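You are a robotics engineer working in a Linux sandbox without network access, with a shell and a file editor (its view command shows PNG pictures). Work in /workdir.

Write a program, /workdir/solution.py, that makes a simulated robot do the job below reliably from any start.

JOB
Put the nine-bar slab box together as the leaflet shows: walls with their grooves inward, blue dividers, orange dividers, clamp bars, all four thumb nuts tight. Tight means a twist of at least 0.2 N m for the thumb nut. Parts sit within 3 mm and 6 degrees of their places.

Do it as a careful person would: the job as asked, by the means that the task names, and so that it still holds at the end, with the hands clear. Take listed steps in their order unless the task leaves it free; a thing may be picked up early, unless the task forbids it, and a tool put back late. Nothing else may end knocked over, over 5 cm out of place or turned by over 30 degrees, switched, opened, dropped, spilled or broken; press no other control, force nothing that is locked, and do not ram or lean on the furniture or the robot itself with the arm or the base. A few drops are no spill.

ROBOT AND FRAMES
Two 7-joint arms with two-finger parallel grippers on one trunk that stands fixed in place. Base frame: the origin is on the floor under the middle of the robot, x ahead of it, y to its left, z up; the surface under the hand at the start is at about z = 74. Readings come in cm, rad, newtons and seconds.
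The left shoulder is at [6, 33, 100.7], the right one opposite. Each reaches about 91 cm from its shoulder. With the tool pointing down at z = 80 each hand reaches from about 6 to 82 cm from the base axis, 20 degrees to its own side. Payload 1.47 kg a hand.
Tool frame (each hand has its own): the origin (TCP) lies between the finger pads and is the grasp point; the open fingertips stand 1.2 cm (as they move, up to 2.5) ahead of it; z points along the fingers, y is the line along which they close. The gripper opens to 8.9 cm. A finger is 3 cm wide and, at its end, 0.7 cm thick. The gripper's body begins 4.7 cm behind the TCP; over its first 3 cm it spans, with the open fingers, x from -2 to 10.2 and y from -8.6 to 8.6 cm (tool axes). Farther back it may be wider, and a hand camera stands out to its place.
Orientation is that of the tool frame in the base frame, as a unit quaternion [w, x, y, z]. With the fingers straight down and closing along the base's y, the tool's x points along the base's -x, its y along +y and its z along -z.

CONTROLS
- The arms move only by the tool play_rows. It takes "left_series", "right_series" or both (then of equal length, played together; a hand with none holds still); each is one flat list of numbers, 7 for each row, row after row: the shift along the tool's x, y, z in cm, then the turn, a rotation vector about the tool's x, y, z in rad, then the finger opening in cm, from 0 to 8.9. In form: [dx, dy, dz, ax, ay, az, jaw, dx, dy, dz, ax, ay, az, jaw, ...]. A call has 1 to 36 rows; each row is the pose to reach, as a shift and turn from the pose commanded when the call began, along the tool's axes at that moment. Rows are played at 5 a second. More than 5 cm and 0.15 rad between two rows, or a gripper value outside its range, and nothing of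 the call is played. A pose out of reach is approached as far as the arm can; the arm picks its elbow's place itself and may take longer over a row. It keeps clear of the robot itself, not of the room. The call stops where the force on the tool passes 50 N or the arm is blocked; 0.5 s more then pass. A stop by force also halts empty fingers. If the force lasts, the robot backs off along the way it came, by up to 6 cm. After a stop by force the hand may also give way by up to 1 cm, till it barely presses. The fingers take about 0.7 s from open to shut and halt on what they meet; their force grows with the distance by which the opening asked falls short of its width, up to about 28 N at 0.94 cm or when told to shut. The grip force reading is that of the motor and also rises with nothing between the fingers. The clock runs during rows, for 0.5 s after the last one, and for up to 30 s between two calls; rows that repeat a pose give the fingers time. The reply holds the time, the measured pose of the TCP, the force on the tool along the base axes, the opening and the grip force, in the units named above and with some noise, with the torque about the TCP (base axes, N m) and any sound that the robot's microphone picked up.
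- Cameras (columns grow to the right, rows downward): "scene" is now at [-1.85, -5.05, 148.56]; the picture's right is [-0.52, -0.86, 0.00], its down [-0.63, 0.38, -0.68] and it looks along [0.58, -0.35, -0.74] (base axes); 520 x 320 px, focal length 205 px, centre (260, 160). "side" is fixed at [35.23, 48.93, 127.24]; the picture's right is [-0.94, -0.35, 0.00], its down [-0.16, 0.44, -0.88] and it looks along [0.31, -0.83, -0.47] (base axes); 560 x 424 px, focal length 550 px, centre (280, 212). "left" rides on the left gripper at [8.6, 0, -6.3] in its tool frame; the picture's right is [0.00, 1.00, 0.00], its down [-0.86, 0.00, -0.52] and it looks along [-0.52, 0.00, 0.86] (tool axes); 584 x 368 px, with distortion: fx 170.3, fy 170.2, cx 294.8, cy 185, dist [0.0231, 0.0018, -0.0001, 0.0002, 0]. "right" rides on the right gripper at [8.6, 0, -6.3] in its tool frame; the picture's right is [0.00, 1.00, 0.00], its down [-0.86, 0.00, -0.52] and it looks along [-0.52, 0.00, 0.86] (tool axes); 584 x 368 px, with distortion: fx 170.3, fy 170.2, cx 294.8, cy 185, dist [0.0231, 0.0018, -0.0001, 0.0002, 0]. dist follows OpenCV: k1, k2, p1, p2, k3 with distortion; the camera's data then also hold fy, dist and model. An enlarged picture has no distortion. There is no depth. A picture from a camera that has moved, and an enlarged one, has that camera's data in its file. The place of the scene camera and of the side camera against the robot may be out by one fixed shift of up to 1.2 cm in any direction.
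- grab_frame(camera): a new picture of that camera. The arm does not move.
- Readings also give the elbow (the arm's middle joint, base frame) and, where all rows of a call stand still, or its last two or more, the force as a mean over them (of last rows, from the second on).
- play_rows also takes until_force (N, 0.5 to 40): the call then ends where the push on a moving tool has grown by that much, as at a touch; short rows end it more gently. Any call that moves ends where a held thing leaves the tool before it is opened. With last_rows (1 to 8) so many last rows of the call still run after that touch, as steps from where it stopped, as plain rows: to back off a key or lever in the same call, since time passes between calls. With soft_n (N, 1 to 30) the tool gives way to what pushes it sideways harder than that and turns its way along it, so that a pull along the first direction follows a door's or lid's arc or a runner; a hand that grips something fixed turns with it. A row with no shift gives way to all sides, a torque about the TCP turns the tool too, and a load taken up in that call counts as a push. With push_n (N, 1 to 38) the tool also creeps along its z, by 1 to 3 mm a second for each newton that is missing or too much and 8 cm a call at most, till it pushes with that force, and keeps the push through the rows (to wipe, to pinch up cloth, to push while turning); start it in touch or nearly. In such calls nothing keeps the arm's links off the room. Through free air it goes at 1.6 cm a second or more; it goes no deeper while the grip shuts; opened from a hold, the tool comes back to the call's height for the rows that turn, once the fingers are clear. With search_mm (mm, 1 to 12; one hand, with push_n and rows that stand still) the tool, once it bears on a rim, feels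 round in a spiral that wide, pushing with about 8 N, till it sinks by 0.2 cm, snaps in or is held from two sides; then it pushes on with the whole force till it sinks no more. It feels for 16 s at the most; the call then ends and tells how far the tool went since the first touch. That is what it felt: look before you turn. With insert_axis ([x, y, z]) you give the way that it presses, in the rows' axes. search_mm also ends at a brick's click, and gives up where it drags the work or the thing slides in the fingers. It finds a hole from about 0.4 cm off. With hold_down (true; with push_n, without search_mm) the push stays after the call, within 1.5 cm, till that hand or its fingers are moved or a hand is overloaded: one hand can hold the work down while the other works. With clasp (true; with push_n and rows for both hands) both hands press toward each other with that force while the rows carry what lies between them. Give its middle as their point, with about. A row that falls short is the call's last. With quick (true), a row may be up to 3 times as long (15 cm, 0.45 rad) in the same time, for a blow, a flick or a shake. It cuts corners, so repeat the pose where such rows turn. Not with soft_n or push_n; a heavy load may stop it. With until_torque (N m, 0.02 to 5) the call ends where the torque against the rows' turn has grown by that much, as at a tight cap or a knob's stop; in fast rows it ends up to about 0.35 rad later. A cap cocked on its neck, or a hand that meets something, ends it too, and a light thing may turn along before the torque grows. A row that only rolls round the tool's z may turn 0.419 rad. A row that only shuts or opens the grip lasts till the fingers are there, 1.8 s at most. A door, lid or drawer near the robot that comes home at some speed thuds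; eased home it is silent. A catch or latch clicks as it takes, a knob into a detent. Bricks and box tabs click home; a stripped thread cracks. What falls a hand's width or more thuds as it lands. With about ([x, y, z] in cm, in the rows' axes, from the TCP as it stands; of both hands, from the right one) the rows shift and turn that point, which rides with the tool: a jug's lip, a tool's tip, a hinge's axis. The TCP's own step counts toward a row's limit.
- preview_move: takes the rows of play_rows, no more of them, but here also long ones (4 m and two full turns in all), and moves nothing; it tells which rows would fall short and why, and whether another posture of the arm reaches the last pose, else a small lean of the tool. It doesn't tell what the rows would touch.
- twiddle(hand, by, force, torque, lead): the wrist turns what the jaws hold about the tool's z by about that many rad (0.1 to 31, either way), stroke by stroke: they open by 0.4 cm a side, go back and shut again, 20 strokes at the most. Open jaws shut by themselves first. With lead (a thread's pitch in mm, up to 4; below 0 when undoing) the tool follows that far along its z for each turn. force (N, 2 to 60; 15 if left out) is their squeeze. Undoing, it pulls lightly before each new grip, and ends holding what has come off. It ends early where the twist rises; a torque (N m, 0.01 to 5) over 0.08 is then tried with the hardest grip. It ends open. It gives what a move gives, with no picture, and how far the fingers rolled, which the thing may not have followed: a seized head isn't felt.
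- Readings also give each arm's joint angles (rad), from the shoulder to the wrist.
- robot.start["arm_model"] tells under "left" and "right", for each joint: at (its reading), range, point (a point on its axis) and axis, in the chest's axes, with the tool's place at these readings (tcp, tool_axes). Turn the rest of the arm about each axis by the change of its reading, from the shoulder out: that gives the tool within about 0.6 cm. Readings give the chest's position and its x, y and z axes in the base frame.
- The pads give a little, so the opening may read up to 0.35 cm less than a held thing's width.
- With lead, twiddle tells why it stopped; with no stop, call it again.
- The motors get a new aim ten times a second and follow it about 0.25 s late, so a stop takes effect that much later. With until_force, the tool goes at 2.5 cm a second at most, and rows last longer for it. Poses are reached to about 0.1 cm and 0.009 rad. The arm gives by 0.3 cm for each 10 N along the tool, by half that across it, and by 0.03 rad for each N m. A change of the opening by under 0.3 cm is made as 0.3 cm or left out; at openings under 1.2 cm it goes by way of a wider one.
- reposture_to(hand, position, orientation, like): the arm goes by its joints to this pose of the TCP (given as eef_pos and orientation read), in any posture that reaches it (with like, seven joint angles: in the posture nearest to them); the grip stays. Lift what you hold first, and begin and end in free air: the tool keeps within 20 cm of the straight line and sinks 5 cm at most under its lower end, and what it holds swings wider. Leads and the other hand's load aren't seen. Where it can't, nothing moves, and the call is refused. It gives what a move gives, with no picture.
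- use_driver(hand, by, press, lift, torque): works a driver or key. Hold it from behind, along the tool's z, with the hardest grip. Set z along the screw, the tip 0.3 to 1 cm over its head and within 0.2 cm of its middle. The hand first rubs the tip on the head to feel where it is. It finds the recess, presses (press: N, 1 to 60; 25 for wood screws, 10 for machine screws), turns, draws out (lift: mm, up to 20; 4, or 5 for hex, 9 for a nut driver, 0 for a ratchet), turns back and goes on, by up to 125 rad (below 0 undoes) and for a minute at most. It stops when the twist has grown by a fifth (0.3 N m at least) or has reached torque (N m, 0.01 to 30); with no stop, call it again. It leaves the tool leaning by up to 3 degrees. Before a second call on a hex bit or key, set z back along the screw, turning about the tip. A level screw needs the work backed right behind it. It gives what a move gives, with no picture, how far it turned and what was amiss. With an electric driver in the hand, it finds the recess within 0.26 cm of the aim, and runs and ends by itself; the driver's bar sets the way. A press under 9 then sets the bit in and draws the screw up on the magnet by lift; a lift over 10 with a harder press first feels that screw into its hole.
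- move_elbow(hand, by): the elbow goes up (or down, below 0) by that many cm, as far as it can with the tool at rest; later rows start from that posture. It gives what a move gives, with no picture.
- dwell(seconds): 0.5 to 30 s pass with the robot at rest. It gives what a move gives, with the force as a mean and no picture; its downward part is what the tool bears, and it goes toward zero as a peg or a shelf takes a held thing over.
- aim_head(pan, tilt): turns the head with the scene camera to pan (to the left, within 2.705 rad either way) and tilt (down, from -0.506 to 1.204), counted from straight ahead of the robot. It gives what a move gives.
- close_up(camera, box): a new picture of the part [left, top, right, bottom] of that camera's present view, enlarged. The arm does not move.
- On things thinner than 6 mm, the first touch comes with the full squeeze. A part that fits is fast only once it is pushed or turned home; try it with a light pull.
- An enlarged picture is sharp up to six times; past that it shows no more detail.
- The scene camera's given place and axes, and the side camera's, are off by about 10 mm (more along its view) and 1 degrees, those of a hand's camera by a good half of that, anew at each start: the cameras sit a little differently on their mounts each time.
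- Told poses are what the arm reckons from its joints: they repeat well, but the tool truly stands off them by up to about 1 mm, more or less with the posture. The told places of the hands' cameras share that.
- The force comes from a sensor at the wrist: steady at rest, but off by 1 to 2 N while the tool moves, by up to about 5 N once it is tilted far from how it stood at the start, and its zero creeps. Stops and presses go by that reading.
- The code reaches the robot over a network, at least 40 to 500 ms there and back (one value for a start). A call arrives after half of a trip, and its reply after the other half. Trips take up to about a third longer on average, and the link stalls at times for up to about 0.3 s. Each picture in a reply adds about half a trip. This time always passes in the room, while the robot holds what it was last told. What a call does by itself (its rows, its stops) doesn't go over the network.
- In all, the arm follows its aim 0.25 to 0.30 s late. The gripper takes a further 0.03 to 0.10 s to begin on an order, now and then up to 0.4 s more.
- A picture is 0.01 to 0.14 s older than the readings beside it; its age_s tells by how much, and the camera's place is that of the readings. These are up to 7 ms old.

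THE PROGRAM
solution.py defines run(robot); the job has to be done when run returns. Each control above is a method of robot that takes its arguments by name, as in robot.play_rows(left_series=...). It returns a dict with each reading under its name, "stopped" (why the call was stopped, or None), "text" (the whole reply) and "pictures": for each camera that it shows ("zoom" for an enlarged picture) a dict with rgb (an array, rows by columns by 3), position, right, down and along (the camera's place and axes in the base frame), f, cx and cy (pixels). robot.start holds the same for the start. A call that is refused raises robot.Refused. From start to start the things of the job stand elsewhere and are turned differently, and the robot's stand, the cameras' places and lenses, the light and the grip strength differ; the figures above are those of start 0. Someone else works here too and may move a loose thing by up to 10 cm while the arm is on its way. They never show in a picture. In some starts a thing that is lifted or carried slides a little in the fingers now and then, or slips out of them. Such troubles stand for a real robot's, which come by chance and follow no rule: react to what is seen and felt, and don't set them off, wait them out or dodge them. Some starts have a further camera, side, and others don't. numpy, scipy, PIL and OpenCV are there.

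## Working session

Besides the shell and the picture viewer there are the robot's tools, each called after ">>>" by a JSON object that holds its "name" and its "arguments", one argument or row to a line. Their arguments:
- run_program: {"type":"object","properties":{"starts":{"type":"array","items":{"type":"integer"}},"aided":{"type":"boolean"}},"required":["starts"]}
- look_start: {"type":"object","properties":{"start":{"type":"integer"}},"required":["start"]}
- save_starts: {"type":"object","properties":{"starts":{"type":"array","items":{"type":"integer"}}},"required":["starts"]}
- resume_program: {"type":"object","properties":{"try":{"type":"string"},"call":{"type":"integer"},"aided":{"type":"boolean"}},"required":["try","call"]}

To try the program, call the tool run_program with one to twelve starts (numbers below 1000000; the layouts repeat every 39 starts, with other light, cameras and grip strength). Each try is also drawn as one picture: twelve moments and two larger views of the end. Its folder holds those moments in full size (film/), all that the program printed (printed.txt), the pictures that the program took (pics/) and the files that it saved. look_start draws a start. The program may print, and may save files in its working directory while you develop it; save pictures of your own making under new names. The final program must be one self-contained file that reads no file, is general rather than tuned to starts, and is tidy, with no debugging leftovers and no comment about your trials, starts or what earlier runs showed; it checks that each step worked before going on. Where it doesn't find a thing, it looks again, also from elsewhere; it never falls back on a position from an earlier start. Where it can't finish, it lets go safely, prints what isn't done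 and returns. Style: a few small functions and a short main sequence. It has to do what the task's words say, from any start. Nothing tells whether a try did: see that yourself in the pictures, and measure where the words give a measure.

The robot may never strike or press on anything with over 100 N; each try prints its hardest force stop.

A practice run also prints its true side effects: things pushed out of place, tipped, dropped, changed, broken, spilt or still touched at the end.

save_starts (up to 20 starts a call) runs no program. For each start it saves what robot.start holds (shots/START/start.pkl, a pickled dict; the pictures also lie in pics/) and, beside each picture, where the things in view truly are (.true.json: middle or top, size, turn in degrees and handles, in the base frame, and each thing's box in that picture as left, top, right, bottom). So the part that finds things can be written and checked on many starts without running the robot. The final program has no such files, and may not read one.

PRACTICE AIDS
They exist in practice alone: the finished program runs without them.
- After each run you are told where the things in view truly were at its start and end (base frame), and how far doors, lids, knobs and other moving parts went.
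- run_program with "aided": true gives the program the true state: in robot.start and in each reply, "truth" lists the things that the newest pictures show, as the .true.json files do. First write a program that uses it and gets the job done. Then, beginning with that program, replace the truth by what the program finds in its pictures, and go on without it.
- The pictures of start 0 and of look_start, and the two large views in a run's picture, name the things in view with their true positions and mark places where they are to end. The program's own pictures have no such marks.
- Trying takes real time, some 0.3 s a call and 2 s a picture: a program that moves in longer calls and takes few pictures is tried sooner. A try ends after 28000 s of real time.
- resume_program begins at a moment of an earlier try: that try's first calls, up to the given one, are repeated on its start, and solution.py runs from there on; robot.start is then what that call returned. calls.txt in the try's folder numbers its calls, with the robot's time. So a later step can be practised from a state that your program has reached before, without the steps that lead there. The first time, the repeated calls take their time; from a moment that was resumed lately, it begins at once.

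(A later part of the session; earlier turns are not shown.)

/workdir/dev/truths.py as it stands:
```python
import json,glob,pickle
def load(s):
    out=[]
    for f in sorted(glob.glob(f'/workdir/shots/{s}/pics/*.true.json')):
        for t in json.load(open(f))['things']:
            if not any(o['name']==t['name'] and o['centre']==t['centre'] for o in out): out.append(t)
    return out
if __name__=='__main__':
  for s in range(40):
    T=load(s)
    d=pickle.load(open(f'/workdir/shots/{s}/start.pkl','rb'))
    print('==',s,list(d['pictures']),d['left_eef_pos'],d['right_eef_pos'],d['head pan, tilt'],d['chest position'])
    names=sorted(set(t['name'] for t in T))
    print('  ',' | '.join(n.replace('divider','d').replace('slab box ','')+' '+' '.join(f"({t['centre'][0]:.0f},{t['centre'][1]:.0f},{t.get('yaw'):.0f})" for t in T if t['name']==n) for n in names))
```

```bash
cd /workdir; ls -la runs/003_start0 runs/003_start0/*/ ; cat runs/003_start0/calls.txt
cat > dev/mont.py <<'E'
import sys, cv2, numpy as np
def mont(files, out, cols=2, scale=1.0):
    ims=[cv2.imread(f) if isinstance(f,str) else f for f in files]
    h=max(i.shape[0] for i in ims); w=max(i.shape[1] for i in ims)
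    rows=(len(ims)+cols-1)//cols
    M=np.zeros((rows*h,cols*w,3),np.uint8)
    for k,i in enumerate(ims):
        M[(k//cols)*h:(k//cols)*h+i.shape[0],(k%cols)*w:(k%cols)*w+i.shape[1]]=i
    if scale!=1: M=cv2.resize(M,None,fx=scale,fy=scale,interpolation=cv2.INTER_CUBIC if scale>1 else cv2.INTER_AREA)
    cv2.imwrite(out,M)
if __name__=='__main__':
    mont(sys.argv[4:],sys.argv[1],int(sys.argv[2]),float(sys.argv[3]))
E
python3 dev/mont.py /tmp/m.png 2 1.3 runs/003_start0/pics/*zoom*.png
```

```text
runs/003_start0:
total 1080
drwxr-xr-x 4 agent agent    4096 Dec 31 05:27 .
drwxr-xr-x 3 agent agent    4096 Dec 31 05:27 ..
-rw-r--r-- 1 agent agent     139 Jan  1  1970 calls.txt
drwxr-xr-x 2 agent agent    4096 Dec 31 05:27 film
-rw-r--r-- 1 agent agent 1074672 Jan  1  1970 film.png
drwxr-xr-x 2 agent agent    4096 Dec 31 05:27 pics
-rw-r--r-- 1 agent agent    2456 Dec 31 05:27 printed.txt
-rw-r--r-- 1 agent agent    1046 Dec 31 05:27 solution.py

runs/003_start0/film/:
total 3512
drwxr-xr-x 2 agent agent   4096 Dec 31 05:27 .
drwxr-xr-x 4 agent agent   4096 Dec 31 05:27 ..
-rw-r--r-- 1 agent agent 295522 Jan  1  1970 00_0s.png
-rw-r--r-- 1 agent agent 295522 Jan  1  1970 01_0s.png
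-rw-r--r-- 1 agent agent 295522 Jan  1  1970 02_0s.png
-rw-r--r-- 1 agent agent 295522 Jan  1  1970 03_0s.png
-rw-r--r-- 1 agent agent 295522 Jan  1  1970 04_0s.png
-rw-r--r-- 1 agent agent 295522 Jan  1  1970 05_0s.png
-rw-r--r-- 1 agent agent 296056 Jan  1  1970 06_4s.png
-rw-r--r-- 1 agent agent 296056 Jan  1  1970 07_4s.png
-rw-r--r-- 1 agent agent 296056 Jan  1  1970 08_4s.png
-rw-r--r-- 1 agent agent 296056 Jan  1  1970 09_4s.png
-rw-r--r-- 1 agent agent 296056 Jan  1  1970 10_4s.png
-rw-r--r-- 1 agent agent 296056 Jan  1  1970 11_4s.png

runs/003_start0/pics/:
total 3428
drwxr-xr-x 2 agent agent   4096 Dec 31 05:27 .
drwxr-xr-x 4 agent agent   4096 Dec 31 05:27 ..
-rw-r--r-- 1 agent agent    270 Jan  1  1970 000_left.json
-rw-r--r-- 1 agent agent 312737 Jan  1  1970 000_left.png
-rw-r--r-- 1 agent agent    269 Jan  1  1970 000_right.json
-rw-r--r-- 1 agent agent 331114 Jan  1  1970 000_right.png
-rw-r--r-- 1 agent agent    196 Jan  1  1970 000_scene.json
-rw-r--r-- 1 agent agent 290484 Jan  1  1970 000_scene.png
-rw-r--r-- 1 agent agent    196 Jan  1  1970 000_side.json
-rw-r--r-- 1 agent agent 342954 Jan  1  1970 000_side.png
-rw-r--r-- 1 agent agent    197 Jan  1  1970 001_zoom.json
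-rw-r--r-- 1 agent agent 282685 Jan  1  1970 001_zoom.png
-rw-r--r-- 1 agent agent    196 Jan  1  1970 002_zoom.json
-rw-r--r-- 1 agent agent 323626 Jan  1  1970 002_zoom.png
-rw-r--r-- 1 agent agent    197 Jan  1  1970 003_zoom.json
-rw-r--r-- 1 agent agent 304098 Jan  1  1970 003_zoom.png
-rw-r--r-- 1 agent agent    197 Jan  1  1970 004_zoom.json
-rw-r--r-- 1 agent agent 307255 Jan  1  1970 004_zoom.png
-rw-r--r-- 1 agent agent    193 Jan  1  1970 005_zoom.json
-rw-r--r-- 1 agent agent 300602 Jan  1  1970 005_zoom.png
-rw-r--r-- 1 agent agent    192 Jan  1  1970 006_zoom.json
-rw-r--r-- 1 agent agent 310524 Jan  1  1970 006_zoom.png
-rw-r--r-- 1 agent agent    272 Jan  1  1970 007_right.json
-rw-r--r-- 1 agent agent 327288 Jan  1  1970 007_right.png
1 0.2 s close_up
2 0.6 s close_up
3 1.0 s close_up
4 1.4 s close_up
5 1.8 s close_up
6 2.2 s close_up
7 2.6 s grab_frame
8 3.8 s play_rows
```

View /tmp/m.png

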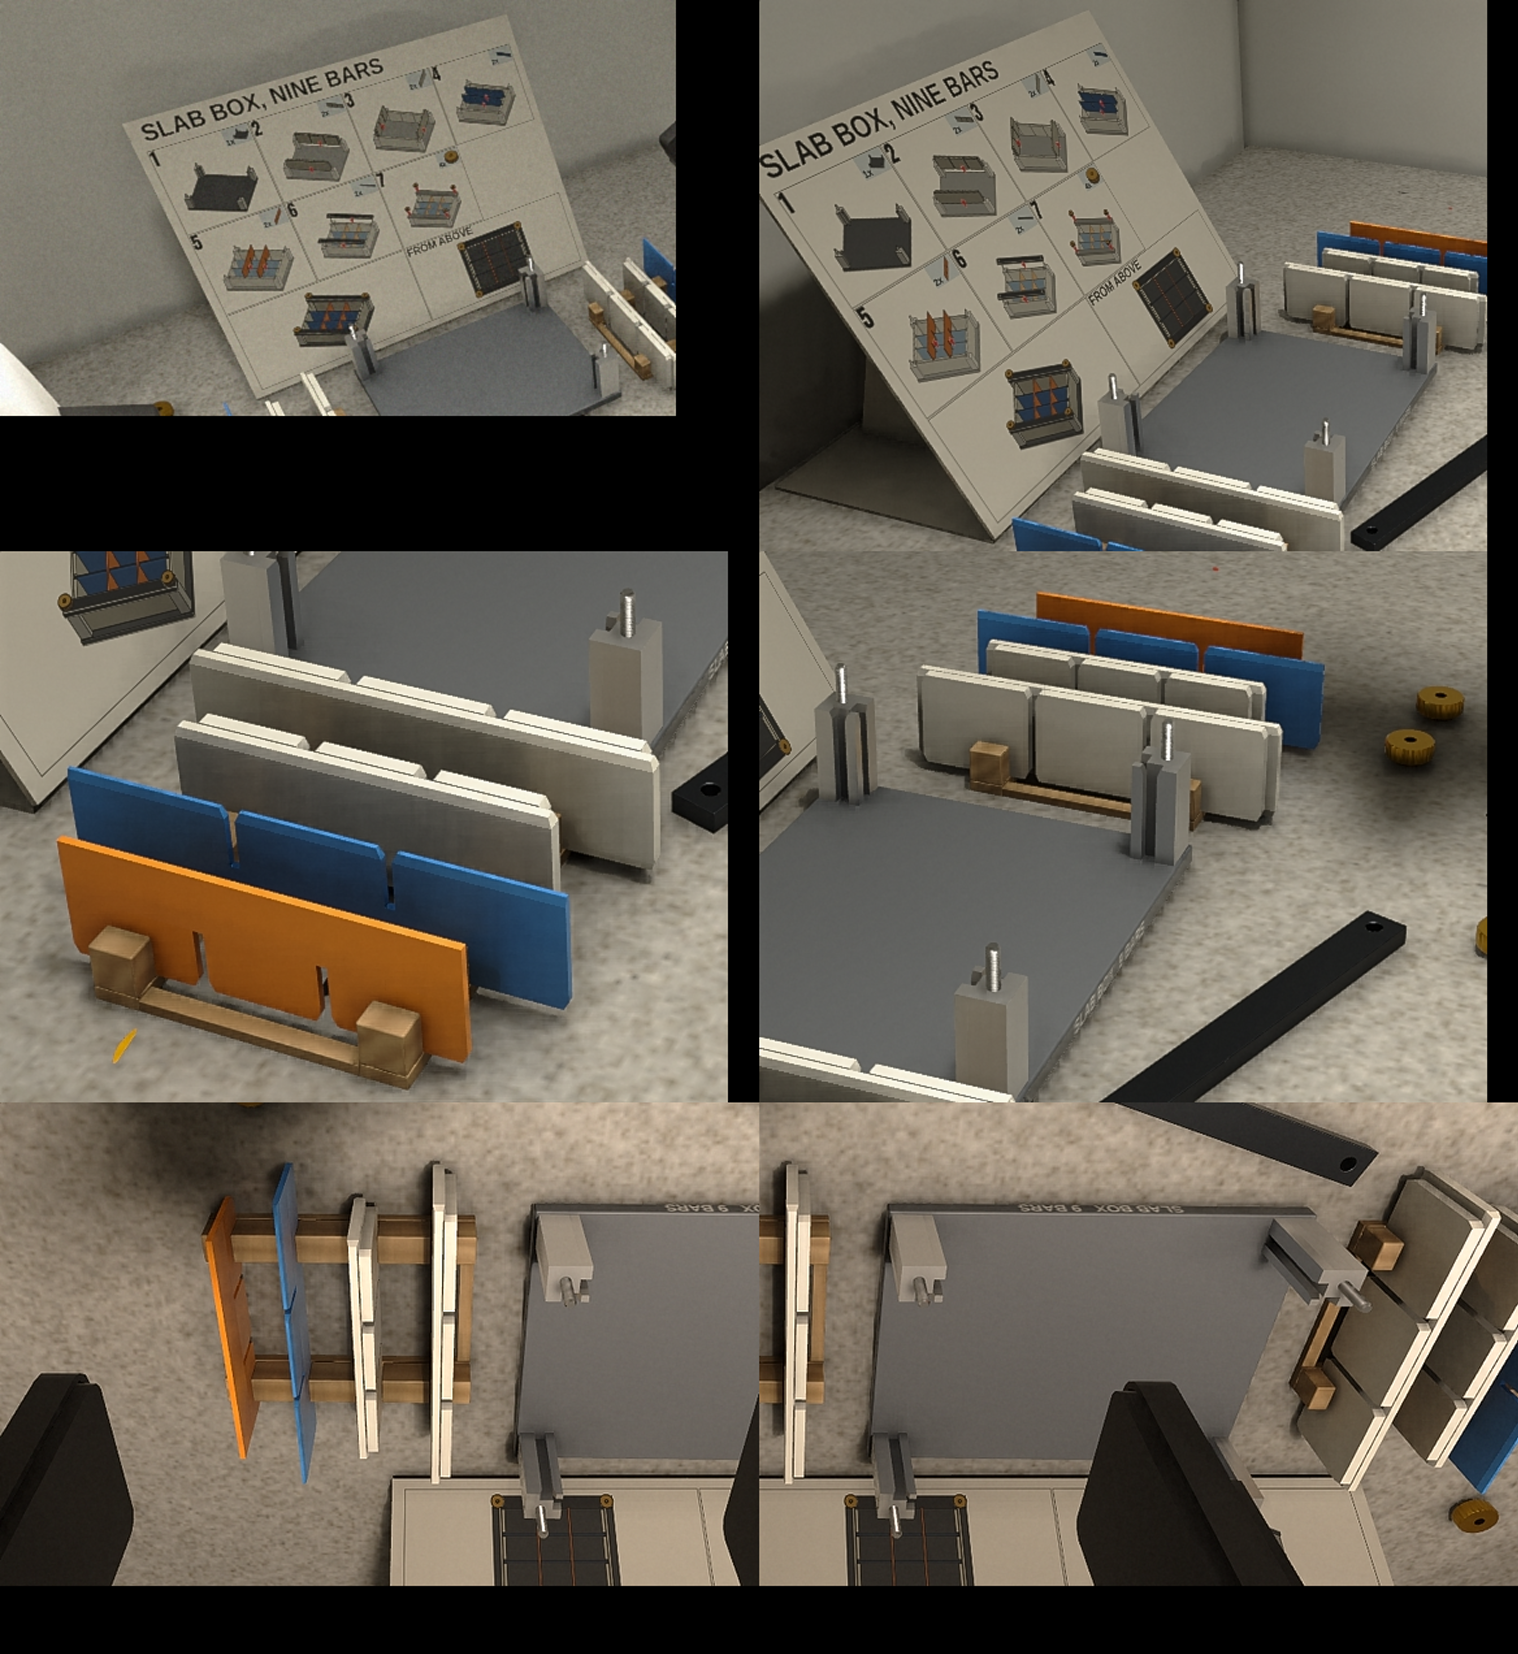

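View /workdir/runs/003_start0/film.png

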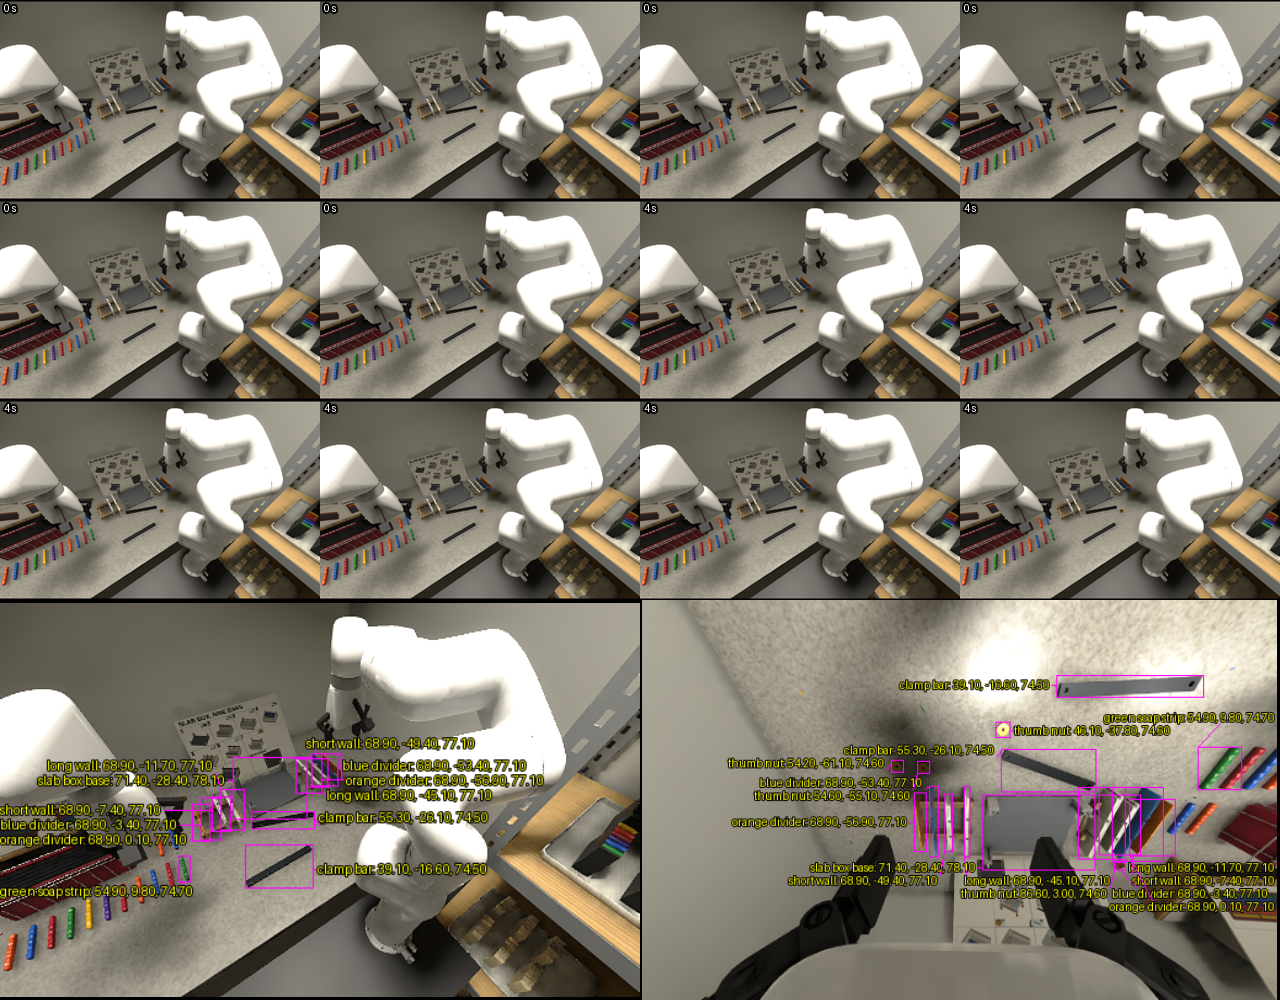

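```bash
cd /workdir; python3 dev/mont.py /tmp/m.png 3 1.0 shots/{1,2,10,16,21,25,26,31,32,14,36,15}/pics/000_scene.png
```

```text
(no output)
```

View /tmp/m.png

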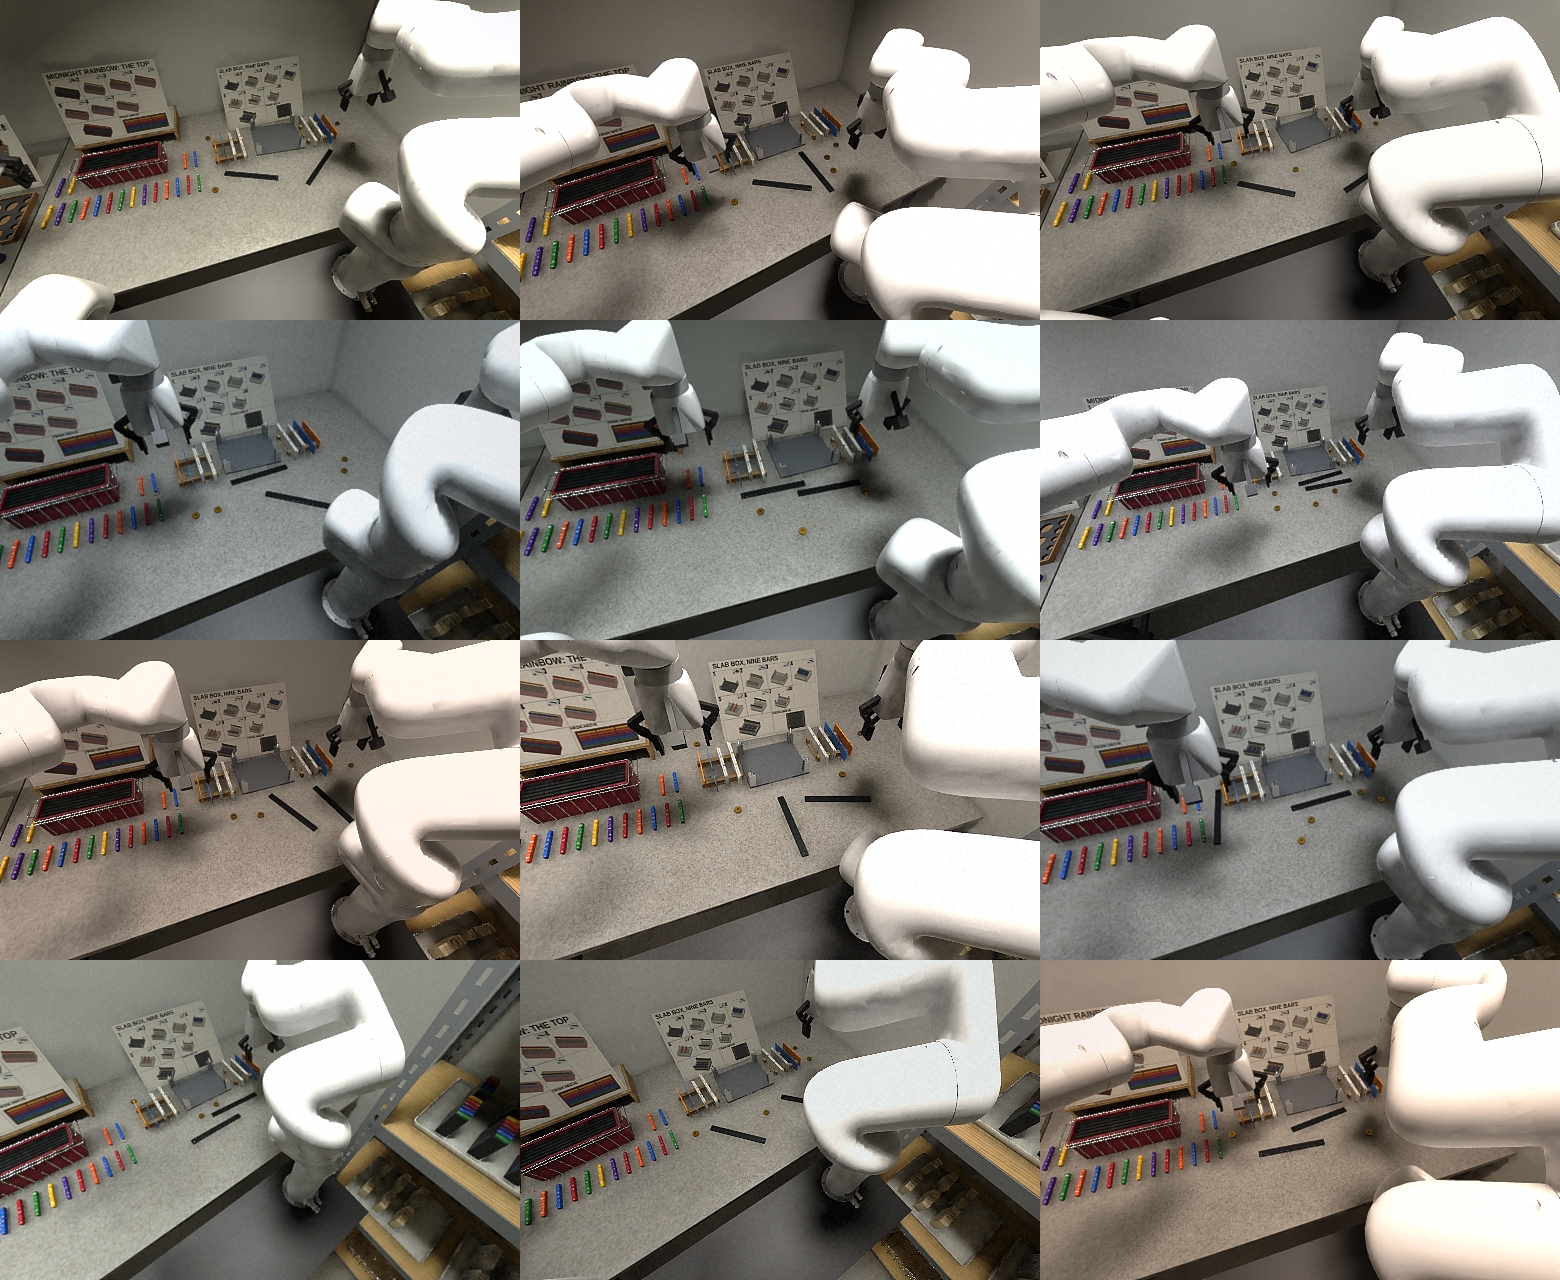

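```bash
cd /workdir; cat > dev/kin.py <<'E'
import numpy as np, pickle
from scipy.spatial.transform import Rotation as Rot
def rotm(axis, a):
    x,y,z=axis; c,s=np.cos(a),np.sin(a); C=1-c
    return np.array([[c+x*x*C,x*y*C-z*s,x*z*C+y*s],[y*x*C+z*s,c+y*y*C,y*z*C-x*s],[z*x*C-y*s,z*y*C+x*s,c+z*z*C]])
class Kin:
    def __init__(s,start,hand):
        m=start['arm_model'][hand]
        C=np.array(start['chest axes']).T; c=np.array(start['chest position'])
        s.at=np.array(m['at']); s.range=np.array(m['range'])
        s.pt=np.array(m['point'])@C.T+c; s.ax=np.array(m['axis'])@C.T; s.ax/=np.linalg.norm(s.ax,axis=1)[:,None]
        s.tcp=C@np.array(m['tcp'])+c; s.R=C@np.array(m['tool_axes']).T
    def fk(s,q):
        R=np.eye(3); t=np.zeros(3); P=[];A=[]
        for p,a,d in zip(s.pt,s.ax,q-s.at):
            P.append(R@p+t); A.append(R@a)
            r=rotm(a,d); t=t+R@(p-r@p); R=R@r
        return R@s.tcp+t,R@s.R,np.array(P),np.array(A)
    def ik(s,p,R,q,n=60):
        q=q.copy()
        for i in range(n):
            p0,R0,P,A=s.fk(q)
            e=np.r_[p-p0,30*Rot.from_matrix(R@R0.T).as_rotvec()]
            if np.linalg.norm(e)<0.02: return q,True
            J=np.vstack([np.cross(A,p0-P).T,30*A.T])
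            dq=J.T@np.linalg.solve(J@J.T+2*np.eye(6),e)
            dq*=min(1,0.3/np.abs(dq).max())
            q=np.clip(q+dq,s.range[:,0],s.range[:,1])
        return q,False
if __name__=='__main__':
    for st in range(0,40):
        d=pickle.load(open(f'/workdir/shots/{st}/start.pkl','rb'))
        print(st,d['left_joint angles'],d['left_orientation'],d['right_joint angles'],d['right_orientation'], d['pictures']['right']['f'],d['pictures']['right']['cx'],d['pictures']['right']['dist'][:2],d['pictures']['right']['rgb'].shape)
    k=Kin(d,'right')
    p,R,P,A=k.fk(np.zeros(7)); np.set_printoptions(precision=2,suppress=True); print(p,R,P,A)
    k=Kin(d,'left')
    p,R,P,A=k.fk(np.zeros(7)); np.set_printoptions(precision=2,suppress=True); print(p,R,P,A)
E
python3 dev/kin.py; python3 - <<'E'
import sys; sys.path.insert(0,'/workdir/dev')
from truths import load
import collections
c=collections.Counter()
for s in range(40):
    for t in load(s): c[(t['name'],tuple(t['size']),tuple(t['foot_top_z']),t['tilt'])]+=1
for k,v in sorted(c.items()): print(k,v)
E
```

```text
0 [0.698, -0.201, -0.017, 1.92, -0.002, 1.426, -2.461] [-0.001, 0.0, 1.0, 0.0] [-1.073, -0.19, 0.703, 1.901, 0.126, 1.389, 2.74] [0.0, 0.0, 1.0, 0.0] 170.3 294.8 [0.0231 0.0018] (368, 584, 3)
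1 [-1.014, -0.311, 0.503, 2.026, 0.15, 1.391, 2.581] [0.0, 0.0, 1.0, 0.0] [-1.169, -0.258, 0.719, 1.916, 0.175, 1.424, 2.651] [0.001, 0.0, 1.0, 0.002] 170.3 294.8 [0.0231 0.0018] (368, 584, 3)
2 [0.562, 0.271, 0.232, 1.616, -0.065, 1.264, -2.335] [0.0, 0.0, 1.0, 0.0] [-0.993, -0.675, 0.354, 2.41, 0.223, 1.379, 2.386] [0.0, -0.001, 1.0, 0.0] 170.3 294.8 [0.0231 0.0018] (368, 584, 3)
3 [0.255, 0.311, 0.429, 1.414, -0.129, 1.447, -2.461] [0.0, 0.0, 1.0, 0.0] [-1.279, -0.325, 0.901, 2.149, 0.271, 1.21, 2.639] [0.001, 0.0, 1.0, 0.0] 170.3 294.8 [0.0231 0.0018] (368, 584, 3)
4 [-1.265, -0.391, 0.766, 2.056, 0.274, 1.382, 2.55] [0.001, 0.0, 1.0, 0.0] [-1.056, -0.202, 0.744, 1.988, 0.14, 1.304, 2.78] [0.001, -0.001, 1.0, -0.001] 170.3 294.8 [0.0231 0.0018] (368, 584, 3)
5 [0.541, 0.182, 0.188, 1.564, -0.035, 1.4, -2.409] [0.0, -0.001, 1.0, 0.0] [-1.339, -0.408, 0.85, 2.162, 0.318, 1.272, 2.513] [0.0, 0.0, 1.0, 0.0] 170.3 294.8 [0.0231 0.0018] (368, 584, 3)
6 [0.552, 0.168, 0.166, 1.539, -0.028, 1.436, -2.424] [0.001, 0.0, 1.0, 0.0] [-1.182, -0.312, 0.733, 1.881, 0.204, 1.494, 2.651] [0.0, -0.002, 1.0, -0.002] 170.3 294.8 [0.0231 0.0018] (368, 584, 3)
7 [0.548, 0.159, 0.162, 1.564, -0.026, 1.421, -2.429] [0.0, 0.0, 1.0, 0.0] [-1.178, -0.398, 0.632, 2.142, 0.237, 1.335, 2.499] [0.0, 0.0, 1.0, 0.0] 170.3 294.8 [0.0231 0.0018] (368, 584, 3)
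8 [0.461, 0.112, 0.211, 1.539, -0.024, 1.492, -2.468] [0.001, 0.0, 1.0, 0.0] [-1.192, -0.403, 0.644, 2.194, 0.248, 1.285, 2.482] [0.0, 0.0, 1.0, 0.0] 170.3 294.8 [0.0231 0.0018] (368, 584, 3)
9 [0.438, 0.175, 0.293, 1.642, -0.051, 1.332, -2.402] [-0.001, 0.0, 1.0, 0.0] [-1.19, -0.394, 0.773, 2.086, 0.276, 1.353, 2.623] [0.0, 0.0, 1.0, -0.002] 170.3 294.8 [0.0231 0.0018] (368, 584, 3)
10 [0.417, 0.098, 0.248, 1.765, -0.024, 1.283, -2.471] [0.0, 0.0, 1.0, 0.0] [-1.22, -0.506, 0.857, 2.208, 0.389, 1.304, 2.602] [0.0, 0.0, 1.0, 0.0] 170.3 294.8 [0.0231 0.0018] (368, 584, 3)
11 [-1.354, -0.41, 0.798, 1.941, 0.29, 1.499, 2.52] [0.0, 0.0, 1.0, 0.0] [-1.154, -0.38, 0.623, 2.08, 0.223, 1.379, 2.536] [0.001, 0.001, 1.0, 0.0] 170.3 294.8 [0.0231 0.0018] (368, 584, 3)
12 [0.648, -0.131, 0.073, 1.852, 0.009, 1.419, -2.423] [0.001, 0.001, 1.0, 0.0] [-1.29, -0.426, 0.717, 2.037, 0.278, 1.44, 2.482] [0.0, -0.002, 1.0, 0.0] 170.3 294.8 [0.0231 0.0018] (368, 584, 3)
13 [0.443, 0.12, 0.241, 1.557, -0.03, 1.466, -2.456] [0.0, 0.0, 1.0, 0.0] [-1.272, -0.469, 0.716, 1.993, 0.304, 1.517, 2.512] [0.0, 0.0, 1.0, 0.001] 170.3 294.8 [0.0231 0.0018] (368, 584, 3)
14 [-1.241, -0.384, 0.747, 2.082, 0.264, 1.354, 2.555] [0.0, -0.001, 1.0, 0.0] [-1.349, -0.377, 0.916, 2.084, 0.307, 1.306, 2.592] [0.0, 0.0, 1.0, 0.0] 170.3 294.8 [0.0231 0.0018] (368, 584, 3)
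15 [0.372, 0.272, 0.337, 1.625, -0.093, 1.26, -2.417] [0.0, 0.0, 1.0, 0.0] [-1.127, -0.726, 0.677, 2.157, 0.429, 1.59, 2.559] [-0.001, -0.003, 1.0, 0.0] 170.3 294.8 [0.0231 0.0018] (368, 584, 3)
16 [0.504, 0.176, 0.218, 1.478, -0.038, 1.491, -2.417] [0.001, -0.001, 1.0, 0.0] [-1.213, -0.267, 0.087, 2.086, 0.023, 1.323, 2.005] [0.0, 0.0, 1.0, 0.0] 170.3 294.8 [0.0231 0.0018] (368, 584, 3)
17 [0.75, 0.033, 0.08, 1.772, -0.002, 1.339, -2.311] [0.0, 0.0, 1.0, 0.0] [-1.189, -0.41, 0.55, 1.993, 0.211, 1.506, 2.452] [0.0, 0.0, 1.0, 0.0] 170.3 294.8 [0.0231 0.0018] (368, 584, 3)
18 [-1.265, -0.398, 0.77, 2.051, 0.276, 1.391, 2.555] [0.0, 0.0, 1.0, 0.0] [-0.981, -0.681, 0.646, 2.136, 0.387, 1.58, 2.695] [0.0, 0.001, 1.0, 0.0] 170.3 294.8 [0.0231 0.0018] (368, 584, 3)
19 [0.129, 0.115, 0.421, 1.583, -0.047, 1.454, -2.59] [0.0, 0.0, 1.0, 0.0] [-1.018, -0.565, 0.66, 2.239, 0.34, 1.379, 2.634] [-0.001, -0.001, 1.0, 0.0] 170.3 294.8 [0.0231 0.0018] (368, 584, 3)
20 [0.436, 0.12, 0.25, 1.716, -0.031, 1.311, -2.45] [0.0, 0.0, 1.0, 0.0] [-1.051, -0.745, 0.506, 2.166, 0.337, 1.651, 2.506] [0.0, 0.0, 1.0, 0.001] 170.3 294.8 [0.0231 0.0018] (368, 584, 3)
21 [0.066, 0.279, 0.487, 1.55, -0.133, 1.346, -2.571] [0.001, -0.002, 1.0, 0.0] [-1.037, -0.279, 0.778, 2.044, 0.201, 1.304, 2.81] [0.001, 0.0, 1.0, -0.001] 170.3 294.8 [0.0231 0.0018] (368, 584, 3)
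22 [-1.265, -0.363, 0.763, 2.199, 0.264, 1.222, 2.515] [0.0, 0.0, 1.0, 0.0] [-1.117, -0.62, 0.695, 2.234, 0.386, 1.422, 2.56] [-0.001, 0.0, 1.0, 0.0] 170.3 294.8 [0.0231 0.0018] (368, 584, 3)
23 [0.572, -0.106, 0.161, 1.855, 0.017, 1.393, -2.416] [0.0, 0.001, 1.0, 0.0] [-1.1, -0.227, 0.756, 2.115, 0.166, 1.197, 2.723] [0.0, 0.0, 1.0, 0.0] 170.3 294.8 [0.0231 0.0018] (368, 584, 3)
24 [0.571, -0.124, 0.15, 1.902, 0.019, 1.361, -2.426] [0.0, 0.0, 1.0, 0.0] [-1.122, -0.635, 0.489, 2.121, 0.283, 1.597, 2.433] [0.0, 0.0, 1.0, 0.0] 170.3 294.8 [0.0231 0.0018] (368, 584, 3)
25 [0.747, 0.023, 0.077, 1.777, -0.002, 1.342, -2.316] [0.0, -0.001, 1.0, 0.0] [-1.222, -0.401, 0.74, 1.963, 0.269, 1.484, 2.595] [0.001, 0.0, 1.0, 0.0] 170.3 294.8 [0.0231 0.0018] (368, 584, 3)
26 [0.435, 0.113, 0.244, 1.733, -0.028, 1.295, -2.456] [0.001, -0.001, 1.0, -0.001] [-1.381, -0.414, 0.901, 2.098, 0.332, 1.325, 2.534] [-0.001, 0.0, 1.0, 0.0] 170.3 294.8 [0.0231 0.0018] (368, 584, 3)
27 [0.571, -0.15, 0.133, 1.969, 0.023, 1.321, -2.445] [-0.001, -0.001, 1.0, -0.001] [-1.531, -0.283, 0.356, 2.138, 0.101, 1.269, 1.923] [0.0, 0.0, 1.0, 0.0] 170.3 294.8 [0.0231 0.0018] (368, 584, 3)
28 [0.487, 0.03, 0.122, 1.85, -0.003, 1.262, -2.531] [0.0, -0.001, 1.0, 0.0] [-1.237, -0.538, 0.777, 2.22, 0.374, 1.337, 2.515] [0.001, -0.001, 1.0, -0.003] 170.3 294.8 [0.0231 0.0018] (368, 584, 3)
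29 [0.529, 0.152, 0.178, 1.632, -0.026, 1.361, -2.431] [-0.001, -0.001, 1.0, 0.0] [-1.089, -0.634, 0.496, 2.117, 0.284, 1.597, 2.47] [0.0, -0.001, 1.0, 0.0] 170.3 294.8 [0.0231 0.0018] (368, 584, 3)
30 [0.464, 0.101, 0.183, 1.895, -0.019, 1.148, -2.485] [0.0, -0.001, 1.0, 0.0] [-1.272, -0.499, 0.737, 2.086, 0.33, 1.447, 2.498] [0.0, -0.002, 1.0, 0.001] 170.3 294.8 [0.0231 0.0018] (368, 584, 3)
31 [0.438, 0.147, 0.265, 1.508, -0.038, 1.494, -2.436] [0.0, -0.001, 1.0, 0.0] [-1.066, -0.646, 0.501, 2.121, 0.293, 1.604, 2.498] [0.0, -0.001, 1.0, -0.001] 170.3 294.8 [0.0231 0.0018] (368, 584, 3)
32 [0.648, -0.106, 0.086, 1.812, 0.009, 1.435, -2.41] [0.0, 0.0, 1.0, 0.0] [-1.358, -0.403, 0.887, 2.121, 0.321, 1.299, 2.539] [0.0, 0.0, 1.0, 0.0] 170.3 294.8 [0.0231 0.0018] (368, 584, 3)
33 [0.586, -0.157, 0.113, 1.951, 0.017, 1.346, -2.447] [0.0, 0.0, 1.0, 0.0] [-1.079, -0.264, -0.033, 1.976, -0.009, 1.428, 2.032] [0.0, -0.001, 1.0, 0.0] 170.3 294.8 [0.0231 0.0018] (368, 584, 3)
34 [0.571, -0.133, 0.143, 1.894, 0.019, 1.379, -2.433] [0.0, 0.0, 1.0, 0.0] [-1.051, -0.616, 0.599, 2.218, 0.333, 1.459, 2.56] [0.0, 0.0, 1.0, 0.0] 170.3 294.8 [0.0231 0.0018] (368, 584, 3)
35 [0.105, 0.335, 0.562, 1.426, -0.178, 1.431, -2.475] [0.0, -0.001, 1.0, 0.0] [-1.333, -0.375, 0.899, 2.115, 0.304, 1.281, 2.581] [0.0, 0.0, 1.0, 0.0] 170.3 294.8 [0.0231 0.0018] (368, 584, 3)
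36 [-1.096, -0.337, 0.67, 2.178, 0.216, 1.237, 2.615] [0.0, 0.0, 1.0, 0.001] [-1.3, -0.538, 0.691, 2.005, 0.333, 1.567, 2.457] [0.0, -0.001, 1.0, 0.001] 170.3 294.8 [0.0231 0.0018] (368, 584, 3)
37 [-1.349, -0.415, 0.857, 2.178, 0.332, 1.262, 2.505] [0.001, -0.003, 1.0, -0.003] [-1.323, -0.368, 0.895, 2.128, 0.298, 1.265, 2.587] [-0.001, 0.0, 1.0, 0.0] 170.3 294.8 [0.0231 0.0018] (368, 584, 3)
38 [0.456, 0.201, 0.298, 1.506, -0.059, 1.443, -2.386] [0.001, 0.0, 1.0, 0.0] [-1.292, -0.529, 0.934, 2.187, 0.433, 1.316, 2.594] [0.0, -0.001, 1.0, 0.0] 170.3 294.8 [0.0231 0.0018] (368, 584, 3)
39 [0.571, -0.115, 0.148, 1.792, 0.017, 1.461, -2.424] [0.001, -0.001, 1.0, -0.001] [-1.321, -0.347, 0.925, 2.1, 0.288, 1.269, 2.627] [0.0, -0.001, 1.0, 0.0] 170.3 294.8 [0.0231 0.0018] (368, 584, 3)
[ -4.08 -33.01 188.93] [[-1.  0.  0.]
 [-0. -1. -0.]
 [ 0. -0.  1.]] [[  6.01 -33.   100.7 ]
 [  6.01 -33.   100.7 ]
 [  6.01 -33.   130.01]
 [ 11.27 -33.   130.  ]
 [  3.52 -33.01 164.24]
 [  3.52 -33.01 164.24]
 [ -4.08 -33.   173.95]] [[ 0.  0.  1.]
 [-0.  1.  0.]
 [ 0. -0.  1.]
 [-0.  1.  0.]
 [ 0. -0.  1.]
 [-0.  1.  0.]
 [ 0. -0.  1.]]
[ -4.13  33.   188.92] [[-1.  0. -0.]
 [-0. -1.  0.]
 [-0.  0.  1.]] [[  5.99  33.   100.7 ]
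 [  5.99  33.   100.7 ]
 [  5.98  33.   130.  ]
 [ 11.23  33.   130.  ]
 [  3.48  33.   164.25]
 [  3.48  33.   164.25]
 [ -4.13  33.   173.94]] [[ 0.  0. -1.]
 [-0.  1.  0.]
 [ 0.  0. -1.]
 [-0.  1. -0.]
 [ 0. -0. -1.]
 [-0.  1.  0.]
 [ 0. -0. -1.]]
('blue divider', (19.6, 0.3, 4.9), (74.6, 79.5), 0) 80
('clamp bar', (23.4, 2.2, 1.0), (74.0, 75.0), 0) 80
('green soap strip', (9.5, 1.3, 1.5), (74.0, 75.5), 0) 40
('long wall', (19.5, 1.2, 5.0), (74.6, 79.6), 0) 80
('orange divider', (15.4, 0.3, 4.9), (74.6, 79.5), 0) 80
('red soap strip', (9.5, 1.3, 1.5), (74.0, 75.5), 0) 1
('short wall', (15.3, 1.2, 5.0), (74.6, 79.6), 0) 80
('slab box base', (23.4, 19.2, 8.2), (74.0, 82.2), 0) 40
('thumb nut', (2.6, 2.6, 1.2), (74.0, 75.2), 0) 159
```

```bash
cd /workdir; cat > dev/lib0.py <<'E'
import numpy as np, pickle, time, sys
from scipy.spatial.transform import Rotation as Rot
np.set_printoptions(precision=3,suppress=True,linewidth=160)
SH={'left':np.array([6,33,100.7]),'right':np.array([6,-33,100.7])}
def wrap(a): return (a+np.pi)%(2*np.pi)-np.pi
def toolR(psi,pitch=0,roll=0):
    # psi: heading of tool x; pitch>0: fingers lean toward tool x
    return Rot.from_euler('ZYX',[psi,-pitch,np.pi+roll]).as_matrix()
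def angles(R):
    a=Rot.from_matrix(R).as_euler('ZYX'); return np.array([a[0],-a[1],wrap(a[2]-np.pi)])
class Bot:
    def __init__(s,robot):
        s.r=robot; s.last=robot.start
        if 'right_eef_pos' not in s.last: s.last=robot.dwell(seconds=0.5)
        s.jaw={h:(8.9 if s.last[h+'_finger_gap']>8.5 else s.last[h+'_finger_gap']) for h in SH}; s.t0=time.time(); s.truth=robot.start.get('truth')
    def pose(s,h='right'):
        q=s.last[h+'_orientation']
        return np.array(s.last[h+'_eef_pos'],float),Rot.from_quat([*q[1:],q[0]]).as_matrix()
    def unw(s,h,p,psi):
        az=np.arctan2(p[1]-SH[h][1],p[0]-SH[h][0]); return az+wrap(psi-az)
    def vec(s,h='right'):
        p,R=s.pose(h); a=angles(R); a[0]=s.unw(h,p,a[0]); return np.r_[p,a]
    def show(s,tag='',h='right'):
        l=s.last; v=s.vec(h)
        print(f"{tag} t={l['clock']} rt={time.time()-s.t0:.0f} p={v[:3]} a={np.degrees(v[3:]).round(2)} F={l[h+'_ft_force']} T={l[h+'_ft_torque']} gap={l[h+'_finger_gap']} gf={l[h+'_finger_force']} q={l[h+'_joint angles']} stop={l['stopped']}", [x for x in l['text'].split('\n') if not x.startswith(('left_','right_','chest','head','clock','right joints','left joints'))],flush=True)
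    def go(s,p=None,psi=None,pitch=0,roll=0,jaw=None,h='right',step=4.5,hold=0,quiet=False,**kw):
        v0=s.vec(h); p=v0[:3] if p is None else np.array(p,float)
        psi=v0[3] if psi is None else s.unw(h,p,np.radians(psi))
        v1=np.r_[p,psi,np.radians(pitch),np.radians(roll)]
        if jaw is not None: s.jaw[h]=jaw
        n=int(max(1,np.ceil(np.linalg.norm(v1[:3]-v0[:3])/step),np.ceil(np.linalg.norm(v1[3:]-v0[3:])/0.125)))
        V=[v0+(v1-v0)*(i+1)/n for i in range(n)]+[v1]*hold
        per=20 if abs(v1[3]-v0[3])>2.8 else 36
        for i in range(0,len(V),per):
            p0,R0=s.pose(h); rows=[]
            for v in V[i:i+per]:
                rows+=[*(R0.T@(v[:3]-p0)),*Rot.from_matrix(R0.T@toolR(*v[3:])).as_rotvec(),s.jaw[h]]
            s.last=s.r.play_rows(**{h+'_series':[float(x) for x in rows]},**kw)
            if s.last['stopped']: break
        if not quiet: s.show('go',h)
        return s.last
    def grip(s,jaw,h='right',n=2,**kw):
        s.jaw[h]=jaw; s.last=s.r.play_rows(**{h+'_series':[0,0,0,0,0,0,jaw]*n},**kw); s.show('grip',h)
    def zoom(s,target,times,h='right'):
        p,R=s.pose(h)
        c=R.T@(np.array(target)-p)-[8.6,0,-6.3]
        x,y,z=c[1],c@[-.8556,0,-.5176],c@[-.5176,0,.8556]
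        x/=z;y/=z; r2=x*x+y*y; k=1+0.0231*r2+0.0018*r2*r2
        u,v=294.8+170.3*x*k,185+170.3*y*k
        w,hh=292/times,184/times
        u=np.clip(u,w,584-w); v=np.clip(v,hh,368-hh)
        r=s.r.close_up(camera=h,box=[float(u-w),float(v-hh),float(u+w),float(v+hh)])
        s.truth=r.get('truth')
        return r['pictures']['zoom']
    def view(s,target,dist,psi,elev=90,pitch=0,h='right'):
        # camera at dist from target, seen from heading psi, elevation elev
        e=np.radians(elev); a=np.radians(psi)
        c=np.array(target)+dist*np.array([np.cos(e)*np.cos(a),np.cos(e)*np.sin(a),np.sin(e)])
        R=toolR(a,np.radians(pitch))
        s.go(c-R@[8.6,0,-6.3],psi,pitch,h=h)
E
cat > solution.py <<'E'
import sys; sys.path.insert(0,'/workdir/dev')
from lib0 import *
def run(robot):
    b=Bot(robot)
    b.go([40,35,108],-90,h='left')
    b.go([55,-28,100],-90)
    b.go([62,-28,100],0,pitch=65)
    for t in ([90,-20,90],[90,-36,90],[87,-20,81],[87,-36,81]): b.zoom(t,3)
    b.go([62,-28,100],0)
    # near right post from straight above, camera on the +x side
    b.view([63.2,-38.9,80],14,0); b.zoom([63.2,-38.9,80],6); robot.grab_frame(camera='right')
    b.view([63.2,-38.9,78],18,45,55); b.zoom([63.2,-38.9,78.5],5)
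    b.go([55,-39,90],45)
    b.view([63.2,-17.9,80],14,0); b.zoom([63.2,-17.9,80],6)
    b.view([79.6,-17.9,80],14,0); b.zoom([79.6,-17.9,80],6)
    b.view([79.6,-38.9,80],14,0); b.zoom([79.6,-38.9,80],6)
    b.view([60,-47,79.6],12,0); b.zoom([60.5,-47,79.6],6)
    b.view([66,-47,79.6],12,0); b.zoom([66,-47,79.6],6)
    b.view([66,-55,79.6],12,0); b.zoom([66,-55,79.6],6)
    b.view([54.6,-55.1,75],14,0); b.zoom([54.6,-55.1,75],6)
    b.go([50,-45,90],0)
    b.view([51.9,-36,75],14,0); b.zoom([51.9,-36,75],6)
    b.go([50,-45,90],0)
    b.go([45,-50,80],0,jaw=0,hold=3)
    robot.grab_frame(camera='right')
    b.go([45,-50,75],0,step=0.15,until_force=3)
    b.go([45,-50,78],0,jaw=2.6,hold=3)
    robot.grab_frame(camera='right')
    b.go([45,-50,75],0,step=0.1,until_force=3)
    b.go([45,-50,78],0,jaw=5,hold=3)
    b.go([45,-50,75],0,step=0.1,until_force=3)
    b.go([45,-50,90],0,jaw=5,hold=3)
    b.go([63.2,-38.7,90],0)
    b.go([63.2,-38.7,80],0,until_force=5)
    b.grip(0)
    robot.grab_frame(camera='right')
    b.go([63.2,-38.7,80.5],0,step=0.2,hold=2)
    b.go([63.2,-38.7,81.5],0,step=0.2,hold=2)
    robot.close_up(camera='side', box=[100,150,380,340])
    b.go([63.2,-38.7,80],0,step=0.2,hold=2)
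    for x in (62,60,58,56): b.go([x,-38.7,80],0,step=0.3)
    b.grip(5)
    b.go([56,-38.7,95],0)
    robot.close_up(camera='side', box=[100,150,380,340])
E
```

```text
(no output)
```

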